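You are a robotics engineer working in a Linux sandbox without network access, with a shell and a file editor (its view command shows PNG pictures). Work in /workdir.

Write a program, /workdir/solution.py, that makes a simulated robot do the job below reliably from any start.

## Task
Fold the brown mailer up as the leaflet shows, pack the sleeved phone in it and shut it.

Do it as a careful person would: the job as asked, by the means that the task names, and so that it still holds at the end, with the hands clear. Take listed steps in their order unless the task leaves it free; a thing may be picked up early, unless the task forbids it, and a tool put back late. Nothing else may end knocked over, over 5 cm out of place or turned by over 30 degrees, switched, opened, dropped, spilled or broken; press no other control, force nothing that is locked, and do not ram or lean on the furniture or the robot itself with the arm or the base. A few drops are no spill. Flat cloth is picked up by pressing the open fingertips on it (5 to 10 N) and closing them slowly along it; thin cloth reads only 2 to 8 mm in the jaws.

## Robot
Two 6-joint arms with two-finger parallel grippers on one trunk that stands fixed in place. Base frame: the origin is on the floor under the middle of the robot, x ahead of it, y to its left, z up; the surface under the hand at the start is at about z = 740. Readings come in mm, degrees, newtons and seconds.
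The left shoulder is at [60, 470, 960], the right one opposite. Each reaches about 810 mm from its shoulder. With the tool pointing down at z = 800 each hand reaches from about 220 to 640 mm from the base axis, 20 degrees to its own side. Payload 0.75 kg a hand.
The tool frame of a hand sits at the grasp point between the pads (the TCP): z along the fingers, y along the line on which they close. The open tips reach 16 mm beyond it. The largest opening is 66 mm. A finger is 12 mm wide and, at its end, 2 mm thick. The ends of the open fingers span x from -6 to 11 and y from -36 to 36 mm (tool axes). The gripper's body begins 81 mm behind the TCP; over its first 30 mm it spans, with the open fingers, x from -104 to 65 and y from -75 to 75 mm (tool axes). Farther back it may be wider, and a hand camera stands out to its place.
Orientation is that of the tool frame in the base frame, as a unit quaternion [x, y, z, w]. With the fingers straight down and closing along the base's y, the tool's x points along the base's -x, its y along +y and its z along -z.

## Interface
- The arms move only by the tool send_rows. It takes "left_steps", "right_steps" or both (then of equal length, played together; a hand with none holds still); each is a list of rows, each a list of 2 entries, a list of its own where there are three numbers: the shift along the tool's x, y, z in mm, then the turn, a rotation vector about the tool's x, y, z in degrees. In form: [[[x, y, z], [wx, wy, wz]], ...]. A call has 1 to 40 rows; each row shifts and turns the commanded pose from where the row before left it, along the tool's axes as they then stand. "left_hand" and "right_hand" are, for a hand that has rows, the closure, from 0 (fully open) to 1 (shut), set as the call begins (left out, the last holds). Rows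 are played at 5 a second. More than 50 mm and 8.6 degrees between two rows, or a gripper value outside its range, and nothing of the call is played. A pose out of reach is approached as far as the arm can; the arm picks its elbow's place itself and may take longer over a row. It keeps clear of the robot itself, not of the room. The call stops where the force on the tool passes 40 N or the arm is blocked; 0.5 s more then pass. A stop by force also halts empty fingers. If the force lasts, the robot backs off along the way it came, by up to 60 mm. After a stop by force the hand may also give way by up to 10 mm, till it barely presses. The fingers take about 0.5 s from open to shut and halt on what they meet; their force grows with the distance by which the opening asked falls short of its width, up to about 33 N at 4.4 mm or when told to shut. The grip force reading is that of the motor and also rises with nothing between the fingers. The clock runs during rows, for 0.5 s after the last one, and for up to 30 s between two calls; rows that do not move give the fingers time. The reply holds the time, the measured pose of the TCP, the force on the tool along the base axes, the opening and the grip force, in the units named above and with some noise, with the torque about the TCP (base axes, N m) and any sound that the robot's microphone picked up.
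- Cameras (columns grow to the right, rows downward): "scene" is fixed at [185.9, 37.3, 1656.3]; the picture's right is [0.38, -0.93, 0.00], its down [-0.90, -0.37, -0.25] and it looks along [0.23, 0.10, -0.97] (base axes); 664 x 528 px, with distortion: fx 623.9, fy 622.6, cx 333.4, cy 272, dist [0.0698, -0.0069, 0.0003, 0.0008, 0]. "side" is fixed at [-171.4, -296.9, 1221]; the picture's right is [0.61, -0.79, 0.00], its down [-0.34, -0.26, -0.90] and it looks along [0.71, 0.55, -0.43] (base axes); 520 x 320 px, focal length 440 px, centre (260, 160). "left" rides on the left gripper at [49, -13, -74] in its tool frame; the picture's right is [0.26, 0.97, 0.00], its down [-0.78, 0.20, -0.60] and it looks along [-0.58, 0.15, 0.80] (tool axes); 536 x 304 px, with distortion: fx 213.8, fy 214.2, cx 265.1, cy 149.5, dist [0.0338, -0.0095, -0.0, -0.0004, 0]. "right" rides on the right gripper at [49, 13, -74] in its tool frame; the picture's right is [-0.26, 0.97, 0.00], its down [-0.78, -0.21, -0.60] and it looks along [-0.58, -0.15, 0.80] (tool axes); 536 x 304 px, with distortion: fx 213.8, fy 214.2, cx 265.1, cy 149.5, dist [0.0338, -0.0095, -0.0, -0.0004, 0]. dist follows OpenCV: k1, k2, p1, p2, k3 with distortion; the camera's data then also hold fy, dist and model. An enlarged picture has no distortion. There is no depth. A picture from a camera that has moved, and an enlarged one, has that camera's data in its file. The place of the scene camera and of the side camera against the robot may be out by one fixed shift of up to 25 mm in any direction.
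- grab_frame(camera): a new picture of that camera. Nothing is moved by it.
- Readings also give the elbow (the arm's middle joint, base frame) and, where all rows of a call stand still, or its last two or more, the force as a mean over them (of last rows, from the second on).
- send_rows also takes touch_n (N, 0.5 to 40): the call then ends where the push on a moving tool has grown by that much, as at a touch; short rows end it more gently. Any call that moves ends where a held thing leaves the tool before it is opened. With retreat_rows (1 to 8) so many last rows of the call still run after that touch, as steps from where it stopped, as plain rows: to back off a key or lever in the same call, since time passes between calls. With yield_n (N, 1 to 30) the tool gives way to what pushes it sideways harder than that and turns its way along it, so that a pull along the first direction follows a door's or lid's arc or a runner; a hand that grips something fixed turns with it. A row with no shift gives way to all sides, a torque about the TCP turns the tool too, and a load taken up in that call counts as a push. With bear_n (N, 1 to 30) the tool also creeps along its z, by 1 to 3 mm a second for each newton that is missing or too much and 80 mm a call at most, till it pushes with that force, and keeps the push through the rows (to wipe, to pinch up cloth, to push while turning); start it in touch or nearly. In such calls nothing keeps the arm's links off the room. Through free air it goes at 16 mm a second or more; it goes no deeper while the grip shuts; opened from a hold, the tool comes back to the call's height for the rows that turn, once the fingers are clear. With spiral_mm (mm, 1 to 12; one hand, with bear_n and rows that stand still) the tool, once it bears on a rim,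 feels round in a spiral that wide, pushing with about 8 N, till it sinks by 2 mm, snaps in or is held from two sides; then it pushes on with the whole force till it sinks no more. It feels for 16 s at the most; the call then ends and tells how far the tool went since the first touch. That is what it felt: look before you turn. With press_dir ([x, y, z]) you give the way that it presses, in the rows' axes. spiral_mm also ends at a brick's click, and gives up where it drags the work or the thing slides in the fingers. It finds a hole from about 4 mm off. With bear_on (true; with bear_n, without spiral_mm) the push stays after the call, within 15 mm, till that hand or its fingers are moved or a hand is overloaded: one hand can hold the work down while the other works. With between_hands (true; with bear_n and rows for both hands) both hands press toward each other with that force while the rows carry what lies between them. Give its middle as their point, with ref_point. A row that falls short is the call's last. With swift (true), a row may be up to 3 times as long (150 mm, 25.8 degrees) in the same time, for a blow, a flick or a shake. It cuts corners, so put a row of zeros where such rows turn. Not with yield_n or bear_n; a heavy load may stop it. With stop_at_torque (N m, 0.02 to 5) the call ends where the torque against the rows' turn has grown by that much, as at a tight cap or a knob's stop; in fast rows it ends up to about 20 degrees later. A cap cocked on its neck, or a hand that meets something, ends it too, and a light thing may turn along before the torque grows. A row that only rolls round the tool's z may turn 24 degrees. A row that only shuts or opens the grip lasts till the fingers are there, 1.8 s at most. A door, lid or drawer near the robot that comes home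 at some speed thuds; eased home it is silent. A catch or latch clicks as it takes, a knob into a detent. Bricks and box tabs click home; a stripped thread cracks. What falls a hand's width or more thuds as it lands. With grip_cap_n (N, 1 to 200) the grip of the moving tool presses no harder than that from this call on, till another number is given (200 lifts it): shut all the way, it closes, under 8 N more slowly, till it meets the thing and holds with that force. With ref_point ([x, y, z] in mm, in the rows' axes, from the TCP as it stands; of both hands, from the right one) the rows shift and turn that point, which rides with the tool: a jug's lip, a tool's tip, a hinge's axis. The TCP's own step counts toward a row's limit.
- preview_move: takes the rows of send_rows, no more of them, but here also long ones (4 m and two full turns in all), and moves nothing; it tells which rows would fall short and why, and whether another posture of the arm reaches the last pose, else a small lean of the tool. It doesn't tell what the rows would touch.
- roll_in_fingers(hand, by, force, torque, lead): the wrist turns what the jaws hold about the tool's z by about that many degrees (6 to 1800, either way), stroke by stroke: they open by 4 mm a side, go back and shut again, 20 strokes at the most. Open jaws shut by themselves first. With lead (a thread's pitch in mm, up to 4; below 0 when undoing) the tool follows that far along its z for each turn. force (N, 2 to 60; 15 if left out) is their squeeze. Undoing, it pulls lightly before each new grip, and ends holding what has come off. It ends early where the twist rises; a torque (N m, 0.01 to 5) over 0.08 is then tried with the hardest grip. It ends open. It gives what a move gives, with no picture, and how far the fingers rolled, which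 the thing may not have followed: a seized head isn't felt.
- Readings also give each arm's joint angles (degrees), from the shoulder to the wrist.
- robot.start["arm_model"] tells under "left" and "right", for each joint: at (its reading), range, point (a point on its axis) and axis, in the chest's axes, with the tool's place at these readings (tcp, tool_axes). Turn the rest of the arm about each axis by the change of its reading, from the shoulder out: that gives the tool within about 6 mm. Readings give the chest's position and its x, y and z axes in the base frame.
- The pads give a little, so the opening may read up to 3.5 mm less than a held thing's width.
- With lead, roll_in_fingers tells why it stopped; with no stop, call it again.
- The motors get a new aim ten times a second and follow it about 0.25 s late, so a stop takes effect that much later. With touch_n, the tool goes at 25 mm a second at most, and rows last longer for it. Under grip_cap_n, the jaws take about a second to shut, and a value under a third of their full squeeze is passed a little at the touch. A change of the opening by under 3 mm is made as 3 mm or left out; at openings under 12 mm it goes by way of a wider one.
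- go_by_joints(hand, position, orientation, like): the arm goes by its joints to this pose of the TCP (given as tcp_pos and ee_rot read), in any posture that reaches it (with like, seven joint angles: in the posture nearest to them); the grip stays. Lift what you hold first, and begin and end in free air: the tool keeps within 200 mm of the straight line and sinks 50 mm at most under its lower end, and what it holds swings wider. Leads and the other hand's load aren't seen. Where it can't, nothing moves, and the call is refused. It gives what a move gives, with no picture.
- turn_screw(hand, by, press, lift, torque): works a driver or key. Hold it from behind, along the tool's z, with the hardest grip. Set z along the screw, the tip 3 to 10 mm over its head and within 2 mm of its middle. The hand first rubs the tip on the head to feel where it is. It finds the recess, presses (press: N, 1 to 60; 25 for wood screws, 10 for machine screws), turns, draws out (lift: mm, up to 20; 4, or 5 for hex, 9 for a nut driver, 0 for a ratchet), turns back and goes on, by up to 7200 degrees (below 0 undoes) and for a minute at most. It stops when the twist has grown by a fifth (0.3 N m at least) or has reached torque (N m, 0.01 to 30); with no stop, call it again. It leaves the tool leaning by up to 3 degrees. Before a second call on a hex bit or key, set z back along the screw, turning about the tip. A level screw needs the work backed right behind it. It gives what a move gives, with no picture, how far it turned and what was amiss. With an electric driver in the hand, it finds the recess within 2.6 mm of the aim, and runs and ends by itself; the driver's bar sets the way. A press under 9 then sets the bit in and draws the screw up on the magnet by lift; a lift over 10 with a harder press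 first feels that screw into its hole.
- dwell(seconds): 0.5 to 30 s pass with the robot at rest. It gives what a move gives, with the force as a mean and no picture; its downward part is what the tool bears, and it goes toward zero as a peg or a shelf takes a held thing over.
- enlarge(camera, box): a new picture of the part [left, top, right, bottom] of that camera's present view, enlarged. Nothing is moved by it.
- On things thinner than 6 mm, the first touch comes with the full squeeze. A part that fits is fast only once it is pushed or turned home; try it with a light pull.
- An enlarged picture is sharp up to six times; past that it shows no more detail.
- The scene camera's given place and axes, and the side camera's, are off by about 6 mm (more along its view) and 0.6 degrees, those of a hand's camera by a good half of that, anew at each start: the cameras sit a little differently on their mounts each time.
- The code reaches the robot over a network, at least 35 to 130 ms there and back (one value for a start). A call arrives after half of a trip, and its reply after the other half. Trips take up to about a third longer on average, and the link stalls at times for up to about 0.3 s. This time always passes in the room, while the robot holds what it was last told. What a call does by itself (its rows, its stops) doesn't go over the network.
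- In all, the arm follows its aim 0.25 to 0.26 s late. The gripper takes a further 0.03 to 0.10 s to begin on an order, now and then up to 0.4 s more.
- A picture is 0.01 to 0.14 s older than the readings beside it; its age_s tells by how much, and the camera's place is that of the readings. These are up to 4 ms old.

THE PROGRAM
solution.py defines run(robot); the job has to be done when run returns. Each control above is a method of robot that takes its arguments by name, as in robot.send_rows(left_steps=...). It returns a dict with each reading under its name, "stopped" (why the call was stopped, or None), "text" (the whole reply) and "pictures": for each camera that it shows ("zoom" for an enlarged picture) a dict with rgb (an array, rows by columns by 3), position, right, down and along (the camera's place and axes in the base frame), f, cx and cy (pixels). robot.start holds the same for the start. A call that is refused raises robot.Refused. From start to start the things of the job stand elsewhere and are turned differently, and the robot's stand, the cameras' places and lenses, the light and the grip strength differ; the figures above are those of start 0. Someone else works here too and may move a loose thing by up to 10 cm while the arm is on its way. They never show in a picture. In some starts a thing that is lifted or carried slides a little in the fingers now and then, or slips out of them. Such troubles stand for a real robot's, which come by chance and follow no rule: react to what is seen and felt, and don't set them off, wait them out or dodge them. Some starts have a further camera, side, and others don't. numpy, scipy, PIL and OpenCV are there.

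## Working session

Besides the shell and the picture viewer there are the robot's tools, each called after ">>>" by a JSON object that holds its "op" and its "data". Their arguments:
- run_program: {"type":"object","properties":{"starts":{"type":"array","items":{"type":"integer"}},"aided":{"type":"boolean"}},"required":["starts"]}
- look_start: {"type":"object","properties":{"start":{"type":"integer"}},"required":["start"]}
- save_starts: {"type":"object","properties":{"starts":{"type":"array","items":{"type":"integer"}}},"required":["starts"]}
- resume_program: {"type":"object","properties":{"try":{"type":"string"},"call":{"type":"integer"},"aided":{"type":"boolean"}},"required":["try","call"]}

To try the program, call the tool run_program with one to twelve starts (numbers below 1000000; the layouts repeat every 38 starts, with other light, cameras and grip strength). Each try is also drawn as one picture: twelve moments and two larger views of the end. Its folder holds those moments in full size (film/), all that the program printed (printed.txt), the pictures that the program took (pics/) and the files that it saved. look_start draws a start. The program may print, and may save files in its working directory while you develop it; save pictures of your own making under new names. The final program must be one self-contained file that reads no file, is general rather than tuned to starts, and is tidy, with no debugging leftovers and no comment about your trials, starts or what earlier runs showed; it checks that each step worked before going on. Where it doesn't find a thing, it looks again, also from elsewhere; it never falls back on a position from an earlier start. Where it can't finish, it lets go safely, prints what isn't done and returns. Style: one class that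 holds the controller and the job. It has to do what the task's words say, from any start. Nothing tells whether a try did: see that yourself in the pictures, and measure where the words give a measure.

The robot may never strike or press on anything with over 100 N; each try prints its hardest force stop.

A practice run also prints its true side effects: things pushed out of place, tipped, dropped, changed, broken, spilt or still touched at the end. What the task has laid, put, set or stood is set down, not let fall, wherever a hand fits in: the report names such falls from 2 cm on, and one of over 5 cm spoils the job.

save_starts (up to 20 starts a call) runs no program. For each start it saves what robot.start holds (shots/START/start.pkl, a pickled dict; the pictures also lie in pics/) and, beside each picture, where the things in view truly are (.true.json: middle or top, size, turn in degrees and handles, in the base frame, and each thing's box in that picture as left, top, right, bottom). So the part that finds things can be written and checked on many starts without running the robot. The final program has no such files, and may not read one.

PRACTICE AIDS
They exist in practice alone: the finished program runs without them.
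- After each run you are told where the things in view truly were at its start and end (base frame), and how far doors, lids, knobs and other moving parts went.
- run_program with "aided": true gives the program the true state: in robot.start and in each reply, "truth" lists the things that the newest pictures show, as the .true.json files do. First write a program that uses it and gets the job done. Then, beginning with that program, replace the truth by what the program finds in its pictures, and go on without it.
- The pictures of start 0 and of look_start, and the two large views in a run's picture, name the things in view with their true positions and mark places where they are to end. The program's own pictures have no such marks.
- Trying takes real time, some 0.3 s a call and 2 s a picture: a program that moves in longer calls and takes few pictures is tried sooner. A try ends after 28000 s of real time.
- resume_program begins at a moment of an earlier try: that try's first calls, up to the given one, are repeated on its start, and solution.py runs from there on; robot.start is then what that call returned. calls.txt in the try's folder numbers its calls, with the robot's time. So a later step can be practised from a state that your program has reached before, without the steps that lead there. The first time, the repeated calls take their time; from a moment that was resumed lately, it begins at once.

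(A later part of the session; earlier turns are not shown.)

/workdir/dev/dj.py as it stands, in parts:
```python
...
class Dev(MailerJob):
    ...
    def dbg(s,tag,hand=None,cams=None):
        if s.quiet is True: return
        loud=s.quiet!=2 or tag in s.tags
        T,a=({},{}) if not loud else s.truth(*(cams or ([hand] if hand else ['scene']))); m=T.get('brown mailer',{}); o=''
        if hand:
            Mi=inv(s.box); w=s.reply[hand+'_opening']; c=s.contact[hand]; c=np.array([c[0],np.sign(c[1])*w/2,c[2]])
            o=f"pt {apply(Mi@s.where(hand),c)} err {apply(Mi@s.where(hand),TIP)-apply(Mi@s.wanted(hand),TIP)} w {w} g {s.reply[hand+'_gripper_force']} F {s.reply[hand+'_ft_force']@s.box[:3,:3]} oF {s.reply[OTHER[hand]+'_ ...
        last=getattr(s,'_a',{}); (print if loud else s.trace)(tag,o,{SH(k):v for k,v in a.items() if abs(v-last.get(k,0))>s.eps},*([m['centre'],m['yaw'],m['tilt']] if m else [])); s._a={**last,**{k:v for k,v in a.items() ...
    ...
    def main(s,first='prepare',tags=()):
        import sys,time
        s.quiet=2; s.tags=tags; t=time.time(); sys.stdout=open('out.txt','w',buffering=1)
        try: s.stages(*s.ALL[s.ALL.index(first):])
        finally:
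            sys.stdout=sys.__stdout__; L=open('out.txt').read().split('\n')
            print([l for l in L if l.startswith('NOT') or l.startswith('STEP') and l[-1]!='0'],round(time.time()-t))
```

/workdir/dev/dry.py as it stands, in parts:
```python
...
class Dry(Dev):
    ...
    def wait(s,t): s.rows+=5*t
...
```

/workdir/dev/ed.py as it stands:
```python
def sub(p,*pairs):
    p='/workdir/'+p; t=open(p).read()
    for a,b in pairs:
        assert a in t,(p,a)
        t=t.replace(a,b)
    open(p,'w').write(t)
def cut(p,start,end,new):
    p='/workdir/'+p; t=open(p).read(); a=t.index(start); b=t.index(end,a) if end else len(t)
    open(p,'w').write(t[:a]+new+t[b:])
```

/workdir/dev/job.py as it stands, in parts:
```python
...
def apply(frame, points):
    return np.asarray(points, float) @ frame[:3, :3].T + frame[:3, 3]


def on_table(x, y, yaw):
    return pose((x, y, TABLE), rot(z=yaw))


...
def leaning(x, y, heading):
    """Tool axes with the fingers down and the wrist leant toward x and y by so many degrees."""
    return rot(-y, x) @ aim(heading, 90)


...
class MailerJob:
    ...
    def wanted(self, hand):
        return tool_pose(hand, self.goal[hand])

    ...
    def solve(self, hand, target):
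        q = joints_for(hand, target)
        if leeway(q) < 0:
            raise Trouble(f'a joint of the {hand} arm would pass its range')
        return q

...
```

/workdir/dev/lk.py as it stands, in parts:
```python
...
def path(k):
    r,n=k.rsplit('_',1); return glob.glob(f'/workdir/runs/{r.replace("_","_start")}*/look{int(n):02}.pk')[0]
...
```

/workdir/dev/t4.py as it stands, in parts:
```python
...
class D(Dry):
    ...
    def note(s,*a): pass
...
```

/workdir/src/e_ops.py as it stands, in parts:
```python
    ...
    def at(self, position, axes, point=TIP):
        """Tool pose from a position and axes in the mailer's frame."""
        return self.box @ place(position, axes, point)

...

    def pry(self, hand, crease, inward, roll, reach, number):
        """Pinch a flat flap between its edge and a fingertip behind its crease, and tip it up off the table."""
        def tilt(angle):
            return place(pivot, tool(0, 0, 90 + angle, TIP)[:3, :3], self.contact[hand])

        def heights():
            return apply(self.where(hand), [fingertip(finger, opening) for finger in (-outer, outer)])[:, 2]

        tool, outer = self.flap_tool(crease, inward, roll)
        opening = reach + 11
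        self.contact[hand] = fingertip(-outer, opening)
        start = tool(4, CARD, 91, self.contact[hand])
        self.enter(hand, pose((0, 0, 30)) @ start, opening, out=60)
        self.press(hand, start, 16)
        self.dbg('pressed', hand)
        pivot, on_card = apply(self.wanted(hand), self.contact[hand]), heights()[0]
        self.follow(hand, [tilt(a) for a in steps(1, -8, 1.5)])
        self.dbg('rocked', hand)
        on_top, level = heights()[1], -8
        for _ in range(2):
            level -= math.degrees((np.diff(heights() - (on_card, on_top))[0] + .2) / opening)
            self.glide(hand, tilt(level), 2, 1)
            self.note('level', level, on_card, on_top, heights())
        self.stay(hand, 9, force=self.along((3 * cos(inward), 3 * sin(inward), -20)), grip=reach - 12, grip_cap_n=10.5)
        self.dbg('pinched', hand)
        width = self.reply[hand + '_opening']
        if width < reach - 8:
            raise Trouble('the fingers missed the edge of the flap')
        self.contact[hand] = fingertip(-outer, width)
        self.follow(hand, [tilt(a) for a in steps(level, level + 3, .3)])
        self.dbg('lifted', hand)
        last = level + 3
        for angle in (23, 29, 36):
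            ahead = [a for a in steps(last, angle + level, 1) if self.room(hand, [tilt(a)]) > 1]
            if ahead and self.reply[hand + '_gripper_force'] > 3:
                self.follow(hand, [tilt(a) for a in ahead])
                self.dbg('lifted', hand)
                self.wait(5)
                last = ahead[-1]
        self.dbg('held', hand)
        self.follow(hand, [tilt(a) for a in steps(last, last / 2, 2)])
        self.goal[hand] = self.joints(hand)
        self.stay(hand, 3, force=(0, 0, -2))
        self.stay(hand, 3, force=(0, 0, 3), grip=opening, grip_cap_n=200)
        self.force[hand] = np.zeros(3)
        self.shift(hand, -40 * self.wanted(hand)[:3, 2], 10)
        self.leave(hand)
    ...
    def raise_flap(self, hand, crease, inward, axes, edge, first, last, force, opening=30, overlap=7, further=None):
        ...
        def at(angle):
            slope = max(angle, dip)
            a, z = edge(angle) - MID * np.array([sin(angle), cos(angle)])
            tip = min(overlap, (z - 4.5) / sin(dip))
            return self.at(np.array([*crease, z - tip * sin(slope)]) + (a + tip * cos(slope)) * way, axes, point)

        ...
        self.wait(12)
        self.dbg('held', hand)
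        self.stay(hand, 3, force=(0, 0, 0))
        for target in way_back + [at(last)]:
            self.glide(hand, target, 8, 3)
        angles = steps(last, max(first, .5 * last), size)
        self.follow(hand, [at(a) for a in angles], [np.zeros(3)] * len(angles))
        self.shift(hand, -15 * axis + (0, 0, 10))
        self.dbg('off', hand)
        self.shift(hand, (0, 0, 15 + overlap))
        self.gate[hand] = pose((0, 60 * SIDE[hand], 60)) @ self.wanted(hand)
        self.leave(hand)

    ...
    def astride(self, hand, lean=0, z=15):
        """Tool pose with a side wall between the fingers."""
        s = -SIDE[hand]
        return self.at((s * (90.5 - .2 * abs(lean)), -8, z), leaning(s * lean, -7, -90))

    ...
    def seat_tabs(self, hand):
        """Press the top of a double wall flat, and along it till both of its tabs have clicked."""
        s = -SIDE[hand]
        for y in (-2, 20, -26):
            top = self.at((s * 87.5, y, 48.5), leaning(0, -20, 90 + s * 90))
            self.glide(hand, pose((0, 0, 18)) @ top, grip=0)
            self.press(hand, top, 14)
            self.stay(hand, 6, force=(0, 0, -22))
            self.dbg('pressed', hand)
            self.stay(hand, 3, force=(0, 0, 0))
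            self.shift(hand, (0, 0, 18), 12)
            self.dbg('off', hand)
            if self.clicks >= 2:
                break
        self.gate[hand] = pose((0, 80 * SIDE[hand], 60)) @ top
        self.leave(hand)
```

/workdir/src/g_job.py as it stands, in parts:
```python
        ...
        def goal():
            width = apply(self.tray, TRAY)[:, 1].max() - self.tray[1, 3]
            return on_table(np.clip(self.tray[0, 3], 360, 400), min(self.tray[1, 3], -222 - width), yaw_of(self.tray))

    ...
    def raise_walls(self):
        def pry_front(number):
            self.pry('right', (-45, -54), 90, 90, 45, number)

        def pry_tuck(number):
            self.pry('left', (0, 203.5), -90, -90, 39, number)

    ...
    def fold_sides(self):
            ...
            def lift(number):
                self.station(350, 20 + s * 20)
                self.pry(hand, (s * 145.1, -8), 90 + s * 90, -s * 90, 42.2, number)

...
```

```bash
cd /workdir/dev && cat > e1.py <<'EOF'
from ed import *
sub('src/e_ops.py',("leaning(0, -20, 90 + s * 90))","leaning(0, -30, 90 + s * 90))"),("for y in (-2, 20, -26):","for y in (-4, 14, -24):"),
("""        for angle in (23, 29, 36):
""","""        for angle, seconds in ((23, 4), (31, 9)):
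"""),("""                self.wait(5)
                last""","""                self.wait(seconds)
                last"""),("            self.note('level', level, on_card, on_top, heights())\n",""),("reach, number):","reach):"),
("on_card = apply(self.wanted(hand), self.contact[hand]), heights()[0]","inner_height = apply(self.wanted(hand), self.contact[hand]), heights()[0]"),
("on_top, level = heights()[1], -8","touch_heights, level = (inner_height, heights()[1]), -8"),("(on_card, on_top)","touch_heights"),
('''and tip it up off the table."""
        def tilt''','''and tip it up off the table.
        The hand first rocks from one fingertip to the other, to feel how it has both of them down."""
        def tilt'''))
sub('src/g_job.py',("45, number)","45)"),("39, number)","39)"),("42.2, number)","42.2)"))
EOF
python3 e1.py; rm e1.py; python3 t4.py 8 2>&1 | grep -i -E "latch|^[0-9]|Error|Trace"; cat > /tmp/h.py <<'EOF'
import sys; sys.path.insert(0,'/workdir/dev')
from dry import *
for h in HANDS:
  k=-SIDE[h]
  for lid,back in((0,87),(4,89),(10,90)):
   for dx,dy,da in ((0,0,0),(-14,-14,-6),(14,14,6),(-14,14,6),(14,-14,-6)):
    j=Dry(on_table(350+dx,20+k*20+dy,-90+da),dict(front=88,back=back,lid=lid,tuck=16,**{f'{h} {n}':90 for n in('outer','top','inner')})); j.dbg=lambda *a:0; j.every=2
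    j.goal[h]=j.solve(h,j.astride(h,-3,66)); j.leave=lambda *a:0
    try: j.seat_tabs(h); print(round(j.worst['lee'][0]),j.worst['lee'][1],round(j.worst['body'][0]),round(j.worst['slab'][0]),end=' | ')
    except Trouble as t: print('FAIL',end=' | ')
   print(h,lid)
EOF
python3 /tmp/h.py
```

```text
latch the right side wall        body 2 r:tuck | tab 25 l: | slab 33 r: | -x -435 l: | lee 11 r:j5 | hands 86 r: t 57
latch the left side wall         body 0 l:tuck | tab 70 r: | slab 33 l: | -x -433 r: | lee 8 l:j6 | hands 63 l: t 57
4 pack the phone: the fingers missed the phone @step/pack [[724, 365, -5, -90], [620, 365, -5, -90], [512, 365, -5, -90], [560, 365, -5, -90]]
29 l:j5 21 37 | 27 l:j5 21 30 | 31 l:j5 21 40 | 30 l:j5 21 16 | 27 l:j5 21 54 | left 0
29 l:j5 5 37 | 27 l:j5 5 30 | 31 l:j5 5 40 | 30 l:j5 5 16 | 27 l:j5 5 54 | left 4
29 l:j5 0 37 | 27 l:j5 0 30 | 31 l:j5 0 40 | 30 l:j5 0 16 | 27 l:j5 0 54 | left 10
33 r:j2 21 37 | 34 r:j2 21 16 | 30 r:j2 21 54 | 32 r:j5 21 30 | 33 r:j2 21 40 | right 0
33 r:j2 5 37 | 34 r:j2 5 16 | 30 r:j2 5 54 | 32 r:j5 5 30 | 33 r:j2 5 40 | right 4
33 r:j2 0 37 | 34 r:j2 0 16 | 30 r:j2 0 54 | 32 r:j5 0 30 | 33 r:j2 0 40 | right 10
```

```bash
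cd /workdir/dev && cat > e1.py <<'EOF'
from ed import *
sub('src/e_ops.py',("top = self.at((s * 87.5, y, 48.5), leaning(0, -30, 90 + s * 90))","top = self.at((s * 86.7, y, 49), leaning(s * 2, -14 - .3 * max(y, 0), -90))"),("for y in (-4, 14, -24):","for y in (-4, 16, -26):"))
EOF
python3 e1.py; rm e1.py; python3 /tmp/h.py; cat > ../solution.py <<'EOF'
import sys; sys.path.insert(0,'/workdir/dev')
from dj import *
def run(robot): Dev(robot).main(tags=('rocked','off'))
EOF
sed -i "s/self.dbg('rocked', hand)\n        touch//" ../src/e_ops.py; python3 - <<'EOF'
from ed import *
sub('src/e_ops.py',("        self.dbg('rocked', hand)\n        touch_heights","        touch_heights"),("            self.dbg('off', hand)\n            if self.clicks","            self.dbg('seated', hand)\n            if self.clicks"))
sub('solution.py',("'off'","'seated'"))
EOF
```

```text
30 l:j5 18 38 | 29 l:j5 18 36 | 31 l:j5 18 40 | 30 l:j5 18 29 | 30 l:j5 18 55 | left 0
30 l:j5 10 38 | 29 l:j5 10 36 | 31 l:j5 10 40 | 30 l:j5 10 29 | 30 l:j5 10 55 | left 4
30 l:j5 9 38 | 29 l:j5 9 36 | 31 l:j5 9 40 | 30 l:j5 9 29 | 30 l:j5 9 55 | left 10
33 r:j2 18 38 | 35 r:j5 18 29 | 30 r:j2 18 55 | 32 r:j2 18 36 | 34 r:j2 18 40 | right 0
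33 r:j2 10 38 | 35 r:j5 10 29 | 30 r:j2 10 55 | 32 r:j2 10 36 | 34 r:j2 10 40 | right 4
33 r:j2 9 38 | 35 r:j5 9 29 | 30 r:j2 9 55 | 32 r:j2 9 36 | 34 r:j2 9 40 | right 10
```

>>> {"op": "run_program", "data": {"starts": [55,56,57,58,59,60], "aided": true}}

```text
start 55: the program ran to its end; ended at 1889 s after 973 calls; force stops 0; side effects: none; picture: runs/094_start55/film.png
truly, at the start (base frame, mm): brown mailer middle [391.0, 66.0, 741.0], turned -2.0 degrees; sleeved phone middle [347.0, -262.0, 756.0], turned -109.0 degrees; brown mailer inside top [391.0, 70.0, 743.0], turned -2.0 degrees; brown mailer left back ear middle [281.0, 146.0, 741.0], turned to 0.0 degrees (shut 90.0, open 0.0); brown mailer back wall middle [394.0, 143.0, 741.0], turned to -0.0 degrees (shut 90.0, open 0.0); brown mailer left outer wall middle [275.0, 71.0, 741.0], turned to 0.0 degrees (shut 90.0, open 0.0); brown mailer left lid wing middle [300.0, 224.0, 741.0], turned to 0.0 degrees (shut 90.0, open 0.0); brown mailer left wall top middle [249.0, 72.0, 741.0], turned to 0.0 degrees (shut 90.0, open 0.0); brown mailer lid middle [397.0, 218.0, 741.0], turned to -0.0 degrees (shut 90.0, open 0.0); brown mailer left inner wall middle [224.0, 73.0, 741.0], turned to 0.0 degrees (shut 90.0, open 0.0); blue parts tray middle [347.0, -262.0, 745.0], turned -109.0 degrees; brown mailer left front ear middle [275.0, -4.0, 741.0], turned to -0.0 degrees (shut 90.0, open 0.0); brown mailer front wall middle [388.0, -10.0, 741.0], turned to 0.0 degrees (shut 90.0, open 0.0); brown mailer tuck flap middle [400.0, 289.0, 741.0], turned to -0.0 degrees (shut 90.0, open 0.0); brown mailer right back ear middle [507.0, 137.0, 741.0], turned to 0.0 degrees (shut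 90.0, open 0.0); brown mailer right lid wing middle [495.0, 216.0, 741.0], turned to 0.0 degrees (shut 90.0, open 0.0)
truly, at the end (base frame, mm): brown mailer middle [375.0, -13.0, 741.0], turned -91.0 degrees; sleeved phone middle [382.0, -9.0, 755.0], turned 0.0 degrees; brown mailer inside top [379.0, -13.0, 743.0], turned -91.0 degrees; blue parts tray middle [350.0, -261.0, 745.0], turned -109.0 degrees; brown mailer right wall top middle [374.0, -104.0, 786.0], turned to 93.7 degrees (shut 90.0, open 0.0); brown mailer right front ear middle [343.0, -103.0, 763.0], turned to 89.4 degrees (shut 90.0, open 0.0); brown mailer left wall top middle [376.0, 77.0, 787.0], turned to 86.2 degrees (shut 90.0, open 0.0); brown mailer right outer wall middle [374.0, -107.0, 764.0], turned to 89.4 degrees (shut 90.0, open 0.0); brown mailer left front ear middle [345.0, 77.0, 763.0], turned to 89.4 degrees (shut 90.0, open 0.0); brown mailer right inner wall middle [374.0, -100.0, 764.0], turned to 85.4 degrees (shut 90.0, open 0.0); brown mailer right lid wing middle [374.0, -93.0, 768.0], turned to 97.3 degrees (shut 90.0, open 0.0); brown mailer left outer wall middle [376.0, 80.0, 764.0], turned to 89.4 degrees (shut 90.0, open 0.0); brown mailer left inner wall middle [376.0, 73.0, 765.0], turned to 92.9 degrees (shut 90.0, open 0.0); brown mailer left lid wing middle [376.0, 68.0, 768.0], turned to 94.3 degrees (shut 90.0, open 0.0); brown mailer right back ear middle [404.0, -104.0, 762.0], turned to 89.5 degrees (shut 90.0, open 0.0); brown mailer left back ear middle [407.0, 76.0, 762.0], turned to 89.5 degrees (shut 90.0, open 0.0)
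truly, parts that move: brown mailer left back ear turns from 90 (shut) to 0 (open) degrees: 0 at the start, -28.4 to 148 on the way, 89.5 at the end; brown mailer back wall turns from 90 (shut) to 0 (open) degrees: -0 at the start, -0 to 148.3 on the way, 91 at the end; brown mailer left outer wall turns from 90 (shut) to 0 (open) degrees: 0 at the start, -0.3 to 91.3 on the way, 89.4 at the end; brown mailer left lid wing turns from 90 (shut) to 0 (open) degrees: 0 at the start, -1.3 to 168.1 on the way, 94.3 at the end; brown mailer left wall top turns from 90 (shut) to 0 (open) degrees: 0 at the start, 0 to 98.9 on the way, 86.2 at the end; brown mailer lid turns from 90 (shut) to 0 (open) degrees: -0 at the start, -3.8 to 91.5 on the way, 91.5 at the end; brown mailer left inner wall turns from 90 (shut) to 0 (open) degrees: 0 at the start, 0 to 110.1 on the way, 92.9 at the end; brown mailer left front ear turns from 90 (shut) to 0 (open) degrees: -0 at the start, -26.2 to 153.2 on the way, 89.4 at the end
[] 961

start 56: the program ran to its end; ended at 2016 s after 1036 calls; force stops 0; side effects: none; picture: runs/094_start56/film.png
truly, at the start (base frame, mm): brown mailer middle [442.0, 180.0, 741.0], turned 156.0 degrees; sleeved phone middle [446.0, -162.0, 756.0], turned -102.0 degrees; brown mailer inside top [441.0, 176.0, 743.0], turned 156.0 degrees; brown mailer tuck flap middle [352.0, -24.0, 741.0], turned to -0.0 degrees (shut 90.0, open 0.0); brown mailer right outer wall middle [336.0, 227.0, 741.0], turned to 0.0 degrees (shut 90.0, open 0.0); brown mailer right wall top middle [313.0, 237.0, 741.0], turned to 0.0 degrees (shut 90.0, open 0.0); brown mailer right inner wall middle [289.0, 247.0, 741.0], turned to 0.0 degrees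 (shut 90.0, open 0.0); brown mailer right lid wing middle [291.0, 79.0, 741.0], turned to 0.0 degrees (shut 90.0, open 0.0); brown mailer right back ear middle [309.0, 157.0, 741.0], turned to 0.0 degrees (shut 90.0, open 0.0); brown mailer right front ear middle [369.0, 294.0, 741.0], turned to -0.0 degrees (shut 90.0, open 0.0); brown mailer lid middle [381.0, 41.0, 741.0], turned to -0.0 degrees (shut 90.0, open 0.0); brown mailer back wall middle [412.0, 110.0, 741.0], turned to -0.0 degrees (shut 90.0, open 0.0); brown mailer front wall middle [473.0, 250.0, 741.0], turned to 0.0 degrees (shut 90.0, open 0.0); brown mailer left lid wing middle [470.0, 0.0, 741.0], turned to 0.0 degrees (shut 90.0, open 0.0); blue parts tray middle [446.0, -162.0, 745.0], turned -102.0 degrees; brown mailer left outer wall middle [549.0, 133.0, 741.0], turned to 0.0 degrees (shut 90.0, open 0.0)
truly, at the end (base frame, mm): brown mailer middle [371.0, 81.0, 741.0], turned -89.0 degrees; sleeved phone middle [380.0, 83.0, 755.0], turned 0.0 degrees; brown mailer inside top [375.0, 81.0, 743.0], turned -89.0 degrees; brown mailer left wall top middle [369.0, 171.0, 787.0], turned to 87.7 degrees (shut 90.0, open 0.0); brown mailer left front ear middle [338.0, 171.0, 763.0], turned to 89.4 degrees (shut 90.0, open 0.0); brown mailer left outer wall middle [369.0, 175.0, 764.0], turned to 89.4 degrees (shut 90.0, open 0.0); brown mailer left inner wall middle [369.0, 168.0, 765.0], turned to 91.4 degrees (shut 90.0, open 0.0); brown mailer left lid wing middle [369.0, 162.0, 768.0], turned to 94.1 degrees (shut 90.0, open 0.0); brown mailer left back ear middle [399.0, 172.0, 762.0], turned to 89.5 degrees (shut 90.0, open 0.0); brown mailer front wall middle [317.0, 80.0, 764.0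], turned to 89.3 degrees (shut 90.0, open 0.0); brown mailer tuck flap middle [320.0, 80.0, 763.0], turned to 88.1 degrees (shut 90.0, open 0.0); brown mailer lid middle [372.0, 81.0, 784.0], turned to 91.3 degrees (shut 90.0, open 0.0); blue parts tray middle [447.0, -164.0, 745.0], turned -102.0 degrees; brown mailer back wall middle [425.0, 82.0, 764.0], turned to 91.2 degrees (shut 90.0, open 0.0); brown mailer right wall top middle [373.0, -9.0, 786.0], turned to 93.7 degrees (shut 90.0, open 0.0); brown mailer right front ear middle [342.0, -10.0, 763.0], turned to 89.4 degrees (shut 90.0, open 0.0)
truly, parts that move: brown mailer tuck flap turns from 90 (shut) to 0 (open) degrees: -0 at the start, -0.2 to 112.2 on the way, 88.1 at the end; brown mailer right outer wall turns from 90 (shut) to 0 (open) degrees: 0 at the start, -0.3 to 90.6 on the way, 89.4 at the end; brown mailer right wall top turns from 90 (shut) to 0 (open) degrees: 0 at the start, -0.4 to 98.3 on the way, 93.7 at the end; brown mailer right inner wall turns from 90 (shut) to 0 (open) degrees: 0 at the start, 0 to 108.7 on the way, 85.4 at the end; brown mailer right lid wing turns from 90 (shut) to 0 (open) degrees: 0 at the start, 0 to 163.3 on the way, 93.2 at the end; brown mailer right back ear turns from 90 (shut) to 0 (open) degrees: 0 at the start, -27.1 to 146.3 on the way, 89.5 at the end; brown mailer right front ear turns from 90 (shut) to 0 (open) degrees: -0 at the start, -36.9 to 147.1 on the way, 89.4 at the end; brown mailer lid turns from 90 (shut) to 0 (open) degrees: -0 at the start, -4 to 91.3 on the way, 91.3 at the end
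['STEP lay the blank ready 1', 'STEP lay the blank ready 2'] 1041

start 57: the program ran to its end; ended at 1987 s after 1029 calls; force stops 1, the hardest at 40 N; side effects: none; picture: runs/094_start57/film.png
truly, at the start (base frame, mm): brown mailer middle [296.0, 211.0, 741.0], turned -69.0 degrees; sleeved phone middle [333.0, -118.0, 756.0], turned -58.0 degrees; brown mailer inside top [300.0, 213.0, 743.0], turned -69.0 degrees; brown mailer left lid wing middle [406.0, 357.0, 741.0], turned to 0.0 degrees (shut 90.0, open 0.0); brown mailer left back ear middle [327.0, 344.0, 741.0], turned to 0.0 degrees (shut 90.0, open 0.0); brown mailer right front ear middle [266.0, 79.0, 741.0], turned to -0.0 degrees (shut 90.0, open 0.0); brown mailer right inner wall middle [355.0, 55.0, 741.0], turned to 0.0 degrees (shut 90.0, open 0.0); brown mailer right wall top middle [347.0, 79.0, 741.0], turned to 0.0 degrees (shut 90.0, open 0.0); brown mailer back wall middle [368.0, 238.0, 741.0], turned to -0.0 degrees (shut 90.0, open 0.0); brown mailer right outer wall middle [337.0, 103.0, 741.0], turned to 0.0 degrees (shut 90.0, open 0.0); brown mailer lid middle [438.0, 265.0, 741.0], turned to -0.0 degrees (shut 90.0, open 0.0); brown mailer left outer wall middle [256.0, 320.0, 741.0], turned to 0.0 degrees (shut 90.0, open 0.0); brown mailer left wall top middle [246.0, 344.0, 741.0], turned to 0.0 degrees (shut 90.0, open 0.0); blue parts tray middle [333.0, -118.0, 745.0], turned -58.0 degrees; brown mailer left inner wall middle [237.0, 368.0, 741.0], turned to 0.0 degrees (shut 90.0, open 0.0); brown mailer tuck flap middle [505.0, 290.0, 741.0], turned to -0.0 degrees (shut 90.0, open 0.0)
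truly, at the end (base frame, mm): brown mailer middle [380.0, 149.0, 741.0], turned -89.0 degrees; sleeved phone middle [387.0, 146.0, 755.0], turned 2.0 degrees; brown mailer inside top [384.0, 149.0, 743.0], turned -89.0 degrees; brown mailer left wall top middle [377.0, 239.0, 787.0], turned to 89.8 degrees (shut 90.0, open 0.0); brown mailer left front ear middle [346.0, 238.0, 763.0], turned to 89.4 degrees (shut 90.0, open 0.0); brown mailer left outer wall middle [377.0, 243.0, 764.0], turned to 89.3 degrees (shut 90.0, open 0.0); brown mailer left lid wing middle [377.0, 230.0, 768.0], turned to 92.7 degrees (shut 90.0, open 0.0); brown mailer left inner wall middle [377.0, 235.0, 764.0], turned to 89.3 degrees (shut 90.0, open 0.0); brown mailer left back ear middle [408.0, 240.0, 762.0], turned to 89.5 degrees (shut 90.0, open 0.0); brown mailer front wall middle [325.0, 148.0, 764.0], turned to 89.4 degrees (shut 90.0, open 0.0); brown mailer tuck flap middle [328.0, 148.0, 763.0], turned to 87.9 degrees (shut 90.0, open 0.0); brown mailer lid middle [380.0, 149.0, 784.0], turned to 91.5 degrees (shut 90.0, open 0.0); blue parts tray middle [334.0, -118.0, 745.0], turned -57.0 degrees; brown mailer back wall middle [433.0, 150.0, 764.0], turned to 91.0 degrees (shut 90.0, open 0.0); brown mailer right wall top middle [382.0, 59.0, 786.0], turned to 94.6 degrees (shut 90.0, open 0.0); brown mailer right front ear middle [351.0, 58.0, 763.0], turned to 89.4 degrees (shut 90.0, open 0.0)
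truly, parts that move: brown mailer left lid wing turns from 90 (shut) to 0 (open) degrees: 0 at the start, 0 to 161.8 on the way, 92.7 at the end; brown mailer left back ear turns from 90 (shut) to 0 (open) degrees: 0 at the start, -37.7 to 144.9 on the way, 89.5 at the end; brown mailer right front ear turns from 90 (shut) to 0 (open) degrees: -0 at the start, -25.8 to 148 on the way, 89.4 at the end; brown mailer right inner wall turns from 90 (shut) to 0 (open) degrees: 0 at the start, -0.2 to 109.8 on the way, 84.4 at the end; brown mailer right wall top turns from 90 (shut) to 0 (open) degrees: 0 at the start, -0.4 to 98.2 on the way, 94.6 at the end; brown mailer back wall turns from 90 (shut) to 0 (open) degrees: -0 at the start, -0.1 to 150.5 on the way, 91 at the end; brown mailer right outer wall turns from 90 (shut) to 0 (open) degrees: 0 at the start, -0.3 to 90.6 on the way, 89.4 at the end; brown mailer lid turns from 90 (shut) to 0 (open) degrees: -0 at the start, -3.9 to 91.5 on the way, 91.5 at the end
['STEP lay the blank ready 1', 'STEP lay the blank ready 2'] 1039

start 58: the program ran to its end; ended at 1959 s after 1027 calls; force stops 0; side effects: none; picture: runs/094_start58/film.png
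truly, at the start (base frame, mm): brown mailer middle [401.0, 108.0, 741.0], turned -128.0 degrees; sleeved phone middle [417.0, -228.0, 756.0], turned -43.0 degrees; brown mailer inside top [404.0, 105.0, 743.0], turned -128.0 degrees; brown mailer front wall middle [341.0, 154.0, 741.0], turned to 0.0 degrees (shut 90.0, open 0.0); brown mailer right front ear middle [273.0, 64.0, 741.0], turned to -0.0 degrees (shut 90.0, open 0.0); brown mailer right outer wall middle [330.0, 16.0, 741.0], turned to 0.0 degrees (shut 90.0, open 0.0); brown mailer left front ear middle [410.0, 243.0, 741.0], turned to -0.0 degrees (shut 90.0, open 0.0); brown mailer right wall top middle [315.0, -5.0, 741.0], turned to 0.0 degrees (shut 90.0, open 0.0); brown mailer back wall middle [462.0, 61.0, 741.0], turned to -0.0 degrees (shut 90.0, open 0.0); brown mailer left outer wall middle [472.0, 200.0, 741.0], turned to 0.0 degrees (shut 90.0, open 0.0); brown mailer right inner wall middle [299.0, -25.0, 741.0], turned to 0.0 degrees (shut 90.0, open 0.0); brown mailer right back ear middle [392.0, -28.0, 741.0], turned to 0.0 degrees (shut 90.0, open 0.0); brown mailer left wall top middle [488.0, 220.0, 741.0], turned to 0.0 degrees (shut 90.0, open 0.0); blue parts tray middle [417.0, -228.0, 745.0], turned -43.0 degrees; brown mailer left back ear middle [530.0, 152.0, 741.0], turned to 0.0 degrees (shut 90.0, open 0.0); brown mailer right lid wing middle [463.0, -63.0, 741.0], turned to 0.0 degrees (shut 90.0, open 0.0)
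truly, at the end (base frame, mm): brown mailer middle [376.0, 44.0, 741.0], turned -87.0 degrees; sleeved phone middle [382.0, 46.0, 755.0], turned 3.0 degrees; brown mailer inside top [380.0, 44.0, 743.0], turned -87.0 degrees; brown mailer left wall top middle [372.0, 134.0, 787.0], turned to 80.6 degrees (shut 90.0, open 0.0); brown mailer left front ear middle [341.0, 132.0, 763.0], turned to 89.5 degrees (shut 90.0, open 0.0); brown mailer left outer wall middle [372.0, 137.0, 764.0], turned to 89.4 degrees (shut 90.0, open 0.0); blue parts tray middle [418.0, -226.0, 745.0], turned -42.0 degrees; brown mailer left inner wall middle [372.0, 130.0, 766.0], turned to 98.4 degrees (shut 90.0, open 0.0); brown mailer left lid wing middle [372.0, 125.0, 768.0], turned to 91.5 degrees (shut 90.0, open 0.0); brown mailer left back ear middle [402.0, 135.0, 762.0], turned to 89.5 degrees (shut 90.0, open 0.0); brown mailer front wall middle [322.0, 41.0, 764.0], turned to 89.3 degrees (shut 90.0, open 0.0); brown mailer tuck flap middle [325.0, 41.0, 763.0], turned to 88.0 degrees (shut 90.0, open 0.0); brown mailer right wall top middle [380.0, -47.0, 786.0], turned to 94.6 degrees (shut 90.0, open 0.0); brown mailer lid middle [376.0, 44.0, 784.0], turned to 91.4 degrees (shut 90.0, open 0.0); brown mailer right outer wall middle [380.0, -50.0, 764.0], turned to 89.4 degrees (shut 90.0, open 0.0); brown mailer right inner wall middle [380.0, -43.0, 764.0], turned to 84.5 degrees (shut 90.0, open 0.0)
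truly, parts that move: brown mailer front wall turns from 90 (shut) to 0 (open) degrees: 0 at the start, 0 to 148 on the way, 89.3 at the end; brown mailer right front ear turns from 90 (shut) to 0 (open) degrees: -0 at the start, -34.3 to 145.2 on the way, 89.4 at the end; brown mailer right outer wall turns from 90 (shut) to 0 (open) degrees: 0 at the start, -0.3 to 90.6 on the way, 89.4 at the end; brown mailer left front ear turns from 90 (shut) to 0 (open) degrees: -0 at the start, -34.3 to 146.7 on the way, 89.5 at the end; brown mailer right wall top turns from 90 (shut) to 0 (open) degrees: 0 at the start, -0.6 to 98.1 on the way, 94.6 at the end; brown mailer back wall turns from 90 (shut) to 0 (open) degrees: -0 at the start, -0.2 to 145.5 on the way, 91.1 at the end; brown mailer left outer wall turns from 90 (shut) to 0 (open) degrees: 0 at the start, -0.3 to 90.6 on the way, 89.4 at the end; brown mailer right inner wall turns from 90 (shut) to 0 (open) degrees: 0 at the start, 0 to 109.1 on the way, 84.5 at the end
['STEP lay the blank ready 1', 'STEP lift the tuck flap 1'] 1022

start 59: the program ran to its end; ended at 2029 s after 1037 calls; force stops 0; side effects: none; picture: runs/094_start59/film.png
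truly, at the start (base frame, mm): brown mailer middle [402.0, 66.0, 741.0], turned -109.0 degrees; sleeved phone middle [474.0, -210.0, 756.0], turned 62.0 degrees; brown mailer inside top [406.0, 64.0, 743.0], turned -109.0 degrees; brown mailer front wall middle [330.0, 90.0, 741.0], turned to 0.0 degrees (shut 90.0, open 0.0); brown mailer right inner wall middle [349.0, -93.0, 741.0], turned to 0.0 degrees (shut 90.0, open 0.0); brown mailer right wall top middle [357.0, -69.0, 741.0], turned to 0.0 degrees (shut 90.0, open 0.0); brown mailer left front ear middle [367.0, 197.0, 741.0], turned to -0.0 degrees (shut 90.0, open 0.0); brown mailer right outer wall middle [365.0, -44.0, 741.0], turned to 0.0 degrees (shut 90.0, open 0.0); brown mailer right front ear middle [295.0, -18.0, 741.0], turned to -0.0 degrees (shut 90.0, open 0.0); brown mailer left outer wall middle [439.0, 176.0, 741.0], turned to 0.0 degrees (shut 90.0, open 0.0); brown mailer right back ear middle [437.0, -65.0, 741.0], turned to 0.0 degrees (shut 90.0, open 0.0); brown mailer left wall top middle [447.0, 200.0, 741.0], turned to 0.0 degrees (shut 90.0, open 0.0); brown mailer back wall middle [475.0, 41.0, 741.0], turned to -0.0 degrees (shut 90.0, open 0.0); brown mailer left inner wall middle [455.0, 224.0, 741.0], turned to 0.0 degrees (shut 90.0, open 0.0); blue parts tray middle [474.0, -210.0, 745.0], turned 62.0 degrees; brown mailer left back ear middle [509.0, 149.0, 741.0], turned to 0.0 degrees (shut 90.0, open 0.0)
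truly, at the end (base frame, mm): brown mailer middle [370.0, 51.0, 741.0], turned -87.0 degrees; sleeved phone middle [376.0, 54.0, 755.0], turned -178.0 degrees; brown mailer inside top [374.0, 51.0, 743.0], turned -87.0 degrees; brown mailer left wall top middle [366.0, 141.0, 786.0], turned to 91.9 degrees (shut 90.0, open 0.0); brown mailer left front ear middle [335.0, 139.0, 763.0], turned to 89.4 degrees (shut 90.0, open 0.0); brown mailer left outer wall middle [366.0, 144.0, 764.0], turned to 89.4 degrees (shut 90.0, open 0.0); brown mailer left inner wall middle [366.0, 137.0, 764.0], turned to 87.2 degrees (shut 90.0, open 0.0); brown mailer left lid wing middle [366.0, 131.0, 768.0], turned to 94.8 degrees (shut 90.0, open 0.0); brown mailer left back ear middle [396.0, 142.0, 762.0], turned to 89.5 degrees (shut 90.0, open 0.0); blue parts tray middle [475.0, -208.0, 745.0], turned 62.0 degrees; brown mailer front wall middle [316.0, 48.0, 764.0], turned to 89.3 degrees (shut 90.0, open 0.0); brown mailer tuck flap middle [319.0, 48.0, 763.0], turned to 88.0 degrees (shut 90.0, open 0.0); brown mailer lid middle [371.0, 51.0, 784.0], turned to 91.3 degrees (shut 90.0, open 0.0); brown mailer right wall top middle [374.0, -39.0, 786.0], turned to 93.3 degrees (shut 90.0, open 0.0); brown mailer right front ear middle [343.0, -41.0, 763.0], turned to 89.4 degrees (shut 90.0, open 0.0); brown mailer right outer wall middle [374.0, -43.0, 764.0], turned to 89.4 degrees (shut 90.0, open 0.0)
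truly, parts that move: brown mailer front wall turns from 90 (shut) to 0 (open) degrees: 0 at the start, 0 to 149.1 on the way, 89.3 at the end; brown mailer right inner wall turns from 90 (shut) to 0 (open) degrees: 0 at the start, 0 to 108.4 on the way, 85.8 at the end; brown mailer right wall top turns from 90 (shut) to 0 (open) degrees: 0 at the start, -0.5 to 98.5 on the way, 93.3 at the end; brown mailer left front ear turns from 90 (shut) to 0 (open) degrees: -0 at the start, -39.5 to 151.2 on the way, 89.4 at the end; brown mailer right outer wall turns from 90 (shut) to 0 (open) degrees: 0 at the start, -0.3 to 90.6 on the way, 89.4 at the end; brown mailer right front ear turns from 90 (shut) to 0 (open) degrees: -0 at the start, -39.5 to 149.2 on the way, 89.4 at the end; brown mailer left outer wall turns from 90 (shut) to 0 (open) degrees: 0 at the start, -0.3 to 90.6 on the way, 89.4 at the end; brown mailer right back ear turns from 90 (shut) to 0 (open) degrees: 0 at the start, -22.9 to 144.7 on the way, 89.5 at the end
['STEP lay the blank ready 1', 'STEP lay the blank ready 2'] 1047

start 60: the program ran to its end; ended at 1974 s after 998 calls; force stops 0; side effects: none; picture: runs/094_start60/film.png
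truly, at the start (base frame, mm): brown mailer middle [396.0, 115.0, 741.0], turned 8.0 degrees; sleeved phone middle [322.0, -104.0, 756.0], turned 81.0 degrees; brown mailer inside top [395.0, 119.0, 743.0], turned 8.0 degrees; blue parts tray middle [322.0, -104.0, 745.0], turned 81.0 degrees; brown mailer left front ear middle [294.0, 25.0, 741.0], turned to -0.0 degrees (shut 90.0, open 0.0); brown mailer front wall middle [406.0, 40.0, 741.0], turned to 0.0 degrees (shut 90.0, open 0.0); brown mailer left outer wall middle [281.0, 99.0, 741.0], turned to 0.0 degrees (shut 90.0, open 0.0); brown mailer back wall middle [385.0, 191.0, 741.0], turned to -0.0 degrees (shut 90.0, open 0.0); brown mailer left wall top middle [255.0, 96.0, 741.0], turned to 0.0 degrees (shut 90.0, open 0.0); brown mailer lid middle [375.0, 265.0, 741.0], turned to -0.0 degrees (shut 90.0, open 0.0); brown mailer left inner wall middle [230.0, 92.0, 741.0], turned to 0.0 degrees (shut 90.0, open 0.0); brown mailer right front ear middle [518.0, 56.0, 741.0], turned to -0.0 degrees (shut 90.0, open 0.0); brown mailer left back ear middle [273.0, 174.0, 741.0], turned to 0.0 degrees (shut 90.0, open 0.0); brown mailer left lid wing middle [278.0, 254.0, 741.0], turned to 0.0 degrees (shut 90.0, open 0.0); brown mailer right back ear middle [497.0, 205.0, 741.0], turned to 0.0 degrees (shut 90.0, open 0.0); brown mailer right lid wing middle [471.0, 281.0, 741.0], turned to 0.0 degrees (shut 90.0, open 0.0)
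truly, at the end (base frame, mm): brown mailer middle [366.0, 130.0, 741.0], turned -88.0 degrees; sleeved phone middle [376.0, 131.0, 755.0], turned -179.0 degrees; brown mailer inside top [370.0, 130.0, 743.0], turned -88.0 degrees; brown mailer left wall top middle [363.0, 220.0, 786.0], turned to 93.6 degrees (shut 90.0, open 0.0); brown mailer left front ear middle [332.0, 219.0, 763.0], turned to 89.4 degrees (shut 90.0, open 0.0); brown mailer left outer wall middle [363.0, 223.0, 764.0], turned to 89.4 degrees (shut 90.0, open 0.0); brown mailer left lid wing middle [363.0, 212.0, 768.0], turned to 89.4 degrees (shut 90.0, open 0.0); brown mailer left inner wall middle [363.0, 216.0, 764.0], turned to 85.5 degrees (shut 90.0, open 0.0); brown mailer left back ear middle [394.0, 221.0, 762.0], turned to 89.5 degrees (shut 90.0, open 0.0); brown mailer front wall middle [312.0, 128.0, 764.0], turned to 89.3 degrees (shut 90.0, open 0.0); brown mailer tuck flap middle [315.0, 128.0, 763.0], turned to 87.9 degrees (shut 90.0, open 0.0); brown mailer lid middle [367.0, 130.0, 784.0], turned to 91.5 degrees (shut 90.0, open 0.0); blue parts tray middle [323.0, -104.0, 745.0], turned 81.0 degrees; brown mailer back wall middle [420.0, 132.0, 764.0], turned to 91.0 degrees (shut 90.0, open 0.0); brown mailer right wall top middle [369.0, 40.0, 786.0], turned to 94.7 degrees (shut 90.0, open 0.0); brown mailer right lid wing middle [368.0, 49.0, 768.0], turned to 93.6 degrees (shut 90.0, open 0.0)
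truly, parts that move: brown mailer left front ear turns from 90 (shut) to 0 (open) degrees: -0 at the start, -51.5 to 149.2 on the way, 89.4 at the end; brown mailer front wall turns from 90 (shut) to 0 (open) degrees: 0 at the start, -0.2 to 152.3 on the way, 89.3 at the end; brown mailer left outer wall turns from 90 (shut) to 0 (open) degrees: 0 at the start, -0.2 to 90.6 on the way, 89.4 at the end; brown mailer back wall turns from 90 (shut) to 0 (open) degrees: -0 at the start, -0 to 146 on the way, 91 at the end; brown mailer left wall top turns from 90 (shut) to 0 (open) degrees: 0 at the start, -0.5 to 98.7 on the way, 93.6 at the end; brown mailer lid turns from 90 (shut) to 0 (open) degrees: -0 at the start, -3.7 to 91.5 on the way, 91.5 at the end; brown mailer left inner wall turns from 90 (shut) to 0 (open) degrees: 0 at the start, 0 to 109 on the way, 85.5 at the end; brown mailer right front ear turns from 90 (shut) to 0 (open) degrees: -0 at the start, -51.5 to 145.5 on the way, 89.4 at the end
['STEP lift the tuck flap 1'] 1032
```

```bash
cd /workdir/runs; grep -h -B2 -A3 "STOP.*force\|STOP.*40" 094_start57/out.txt | cut -c1-220; for s in 55 56 57 58 59 60; do echo == $s; grep -E "seated|still|moved|: [a-z]|SHORT" 094_start$s/out.txt | grep -v "left the tool" | cut -c1-170; done; grep "pressed" 094_start58/trace.txt | cut -c1-120; for s in 58 60; do grep -A14 "STEP lift the tuck flap 0" 094_start$s/trace.txt | cut -c1-120; done
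```

```text
  true [-3.3  2.4] 0
STEP lay the blank ready 0
STOP stopped in row 7 (right hand): the force on the tool passed its limit 
lay the blank ready: stopped in row 7 (right hand): the force on the tool passed its limit at 40 N (the readings are from after the stop); the commanded pose is now the measured one
STEP lay the blank ready 1
STEP lay the blank ready 2
== 55
seated pt [85.5 -5.9 63. ] err [-1.  -1.5 -1. ] w 0.0 g 25.3 F [-0.3  0.1 -3.7] oF [ 0.1 -0.1 18.1] {'Rtop': 94.0, 'Rinner': 85.1, 'front': 88.0} [348.0, 38.0, 742.0] -91
seated pt [-84.6  -7.1  66.9] err [ 0.3 -1.5 -0.3] w 0.0 g 25.7 F [-0.2  0.1 -4. ] oF [-1.1 -0.7 13.8] {'Ltop': 86.2, 'Linner': 92.9, 'front': 89.4} [351.0, -11.0, 741.0]
== 56
seated pt [84.4 -7.5 59.5] err [-0.6 -2.2 -1.9] w 0.0 g 25.8 F [ 1.6 -1.1 -3.2] oF [-2.2 -2.1 19.5] {'Rtop': 93.5, 'Rinner': 85.5} [350.0, 43.0, 742.0] -90.0 0
seated pt [-81.1  -4.3  76.3] err [4.  1.5 7.3] w 0.0 g 25.6 F [-0.2  0.2 -4.6] oF [ 0.2 -0.7 10. ] {'Ltop': 87.7, 'Linner': 91.4} [353.0, -3.0, 741.0] -90.0 0
== 57
STOP stopped in row 7 (right hand): the force on the tool passed its limit 
lay the blank ready: stopped in row 7 (right hand): the force on the tool passed its limit at 40 N (the readings are from after the stop); the commanded pose is now the m
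seated pt [87.3 -7.2 60.6] err [ 0.1 -2.5 -2.3] w 0.0 g 20.8 F [ 0.   0.  -4.6] oF [-3.  -1.6 20.1] {'Rtop': 94.0, 'Rinner': 85.1, 'front': 88.0} [356.0, 39.0, 742.0] -91
seated pt [-86.4  -5.5  65.7] err [ 0.5 -1.3 -2.1] w 0.0 g 21.4 F [-0.3 -1.3 -4.4] oF [-1.9 -0.8 14.7] {'Ltop': 90.0, 'Linner': 89.1} [358.0, -8.0, 741.0] -89.0 0
== 58
seated pt [85.4 -8.2 60.2] err [-0.7 -1.5 -1.5] w 0.0 g 18.8 F [ 1.3  0.  -4.1] oF [-2.2 -2.6 21.5] {'Rtop': 94.1, 'Rinner': 85.0} [358.0, 41.0, 742.0] -91.0 0
seated pt [-83.5  -1.7  77.1] err [4.5 2.6 9.1] w 0.0 g 18.8 F [-0.4 -0.7 -4. ] oF [-0.6 -0.4 11.8] {'Ltop': 80.3, 'Linner': 98.7, 'back': 89.4} [359.0, -3.0, 741.0] -90.
== 59
seated pt [84.6 -5.3 77.3] err [-4.2  1.6 11.8] w 0.0 g 25.7 F [-0.1 -0.1 -3.9] oF [-1.6 -1.4 12.8] {'Louter': -0.0, 'Rtop': 85.1, 'Rinner': 94.0} [346.0, 43.0, 741.0] -8
seated pt [-87.1  -5.1  66.3] err [-0.8 -1.2 -2.1] w 0.0 g 25.2 F [-0.1 -0.4 -4.2] oF [-0.3 -1.9 18.2] {'Ltop': 92.1, 'Linner': 86.9} [345.0, 2.0, 741.0] -88.0 0
== 60
seated pt [85.6 -6.5 59.4] err [-0.9 -0.8 -2.3] w 0.0 g 16.6 F [-0.3 -0.  -3.8] oF [-1.1 -2.2 20.7] {'Rtop': 94.6, 'Rinner': 84.4} [356.0, 40.0, 742.0] -91.0 0
seated pt [-85.7  -6.8  63. ] err [-1.1 -1.4 -2.2] w 0.0 g 16.5 F [-0.2 -0.9 -3.9] oF [ 0.9 -1.3 17.5] {'Ltop': 93.9, 'Linner': 85.2, 'back': 89.4} [356.0, -4.0, 741.0] -
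187 pressed pt [-46.1 -51.3   2. ] err [-0.2 -0.5 -0.3] w 56.2 g 0.8 F [ 3.   1.2 20.3] oF [-1.5  0.2  0.5] {}
213 pressed pt [ -0.3 199.    2.4] err [ 0.   0.1 -0.3] w 49.7 g 0.0 F [ 6.5 -1.3 21.9] oF [-1.6 -0.8  0.9] {}
236 pressed pt [ -1.  199.2   2.4] err [ 0.   0.2 -0.3] w 49.9 g 0.0 F [ 0.8 -0.4 22.1] oF [-0.9 -0.9  0.3] {}
545 pressed pt [141.1  -9.3   1.5] err [ 0.   0.1 -0.3] w 53.0 g 0.2 F [-1.   1.6 21. ] oF [ 0.2 -1.3  1.3] {}
640 pressed pt [85.7 -7.3 41.9] err [-0.5 -0.6 -1.8] w 0.0 g 18.6 F [-12.7   7.5  19.7] oF [-1.4 -3.  19.7] {}
677 pressed pt [-140.9   -8.7    2.5] err [0. 0. 0.] w 53.3 g 1.1 F [ 4.5  3.8 20.6] oF [-0.2 -1.   0.8] {}
771 pressed pt [-88.2  -4.6  49.3] err [-0.2 -0.3 -0.7] w 0.0 g 18.3 F [ 8.7  6.3 16.7] oF [-3.   0.3 10.1] {}
968 pressed pt [ -0.5 -30.8  43.9] err [ 0.3  0.1 -0.2] w 40.6 g 4.3 F [-3.6  2.  16.1] oF [-0.4  2.7 18.9] {}
207 STEP lift the tuck flap 0
213 pressed pt [ -0.3 199.    2.4] err [ 0.   0.1 -0.3] w 49.7 g 0.0 F [ 6.5 -1.3 21.9] oF [-1.6 -0.8  0.9] {}
217 pinched pt [ -1.8 200.5   2.5] err [-1.4 -1.9 -0.1] w 42.6 g 9.3 F [-3.6  3.7 22.6] oF [-0.2 -1.4  0.6] {}
218 lifted pt [ -2.  200.4   2.3] err [-1.6  1.6 -0.5] w 42.5 g 8.8 F [-5.8  6.8 21.9] oF [-0.9 -1.3  0.9] {}
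219 lifted pt [ -1.6 200.9   3. ] err [-1.2 -5.3 -2.7] w 26.6 g 0.1 F [-4.1  2.4 16.7] oF [-0.   0.2  0.5] {}
220 held pt [ -1.5 200.9   3. ] err [-1.1 -5.5 -2.7] w 26.3 g 0.0 F [-2.5  1.9 17.6] oF [ 0.4 -1.   0.4] {}
230 STEP lift the tuck flap 1
236 pressed pt [ -1.  199.2   2.4] err [ 0.   0.2 -0.3] w 49.9 g 0.0 F [ 0.8 -0.4 22.1] oF [-0.9 -0.9  0.3] {}
240 pinched pt [ -1.4 201.8   2.3] err [-0.3 -1.  -0.2] w 42.2 g 9.4 F [-1.6  3.6 20.3] oF [1.  0.3 0.2] {}
241 lifted pt [ -1.1 201.6   2.4] err [ 0.   2.6 -0.4] w 42.1 g 8.6 F [-4.3  7.3 20.7] oF [-0.   0.1 -0.1] {}
242 lifted pt [ -1.  201.4   2.8] err [ 0.1  1.8 -0.2] w 40.9 g 9.3 F [-7.7 10.5 23.7] oF [ 0.6 -0.1 -0.4] {}
244 lifted pt [ -0.6 201.    3.2] err [ 0.4  1.3 -0. ] w 40.3 g 8.8 F [-7.9 10.9 25.3] oF [0.3 0.  0.4] {}
245 held pt [ -0.3 200.8   3.2] err [0.8 0.9 0. ] w 40.2 g 8.5 F [-7.3  9.3 25.3] oF [ 0.6 -0.4  0.6] {}
256 DUMP lift_the_tuck_flap 256
256 STEP raise the front wall 0
176 STEP lift the tuck flap 0
184 pressed pt [ -1.6 201.    0.9] err [0. 0. 0.] w 49.9 g 0.5 F [ 1.3 -0.4 13.9] oF [-1.4 -0.6  0.6] {}
188 pinched pt [ -2.  205.3   0.9] err [-0.4 -1.6  0.4] w 38.2 g 9.9 F [-3.1  2.8 14.4] oF [-0.7 -0.1  0.2] {}
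189 lifted pt [ -2.  205.2   1. ] err [-0.3  4.2  0.2] w 38.0 g 8.4 F [-4.8 10.3 18.2] oF [-1.  -0.1 -0.5] {}
190 lifted pt [ -1.4 204.3   1.5] err [ 0.2 -2.4 -1.5] w 25.9 g 0.1 F [-3.7  5.2 13.2] oF [-1.5  0.   0.1] {}
191 held pt [ -1.2 204.2   1.5] err [ 0.3 -2.6 -1.6] w 25.7 g 0.0 F [-3.2  4.7 12.3] oF [-1.4 -0.6  0.2] {}
201 STEP lift the tuck flap 1
208 pressed pt [ -1.8 199.    0.9] err [-0.  -0.  -0.1] w 50.0 g 0.0 F [ 2.5 -1.4 19.5] oF [-1.7 -0.2  1. ] {}
212 pinched pt [ -2.8 202.    0.8] err [-1.  -1.8  0.1] w 40.5 g 10.3 F [-0.6  2.6 20.6] oF [-0.2  0.   0.2] {}
213 lifted pt [ -2.8 201.9   0.9] err [-1.   2.8 -0.1] w 40.3 g 9.4 F [-2.   8.4 19.2] oF [-0.3  0.   0.1] {}
214 lifted pt [ -2.7 201.7   1.2] err [-0.9  2.2  0. ] w 39.4 g 9.3 F [-6.  12.  23.7] oF [ 0.4 -0.5  0.6] {}
216 lifted pt [ -2.3 201.5   1.4] err [-0.5  1.8  0. ] w 38.9 g 10.2 F [-6.  12.4 24.9] oF [-0.  -0.3  0.3] {}
217 held pt [ -2.3 200.8   1.6] err [-0.5  1.   0.2] w 38.9 g 10.3 F [-5.1 11.4 26.1] oF [-0.1  0.1  1.1] {}
228 DUMP lift_the_tuck_flap 228
228 STEP raise the front wall 0
```

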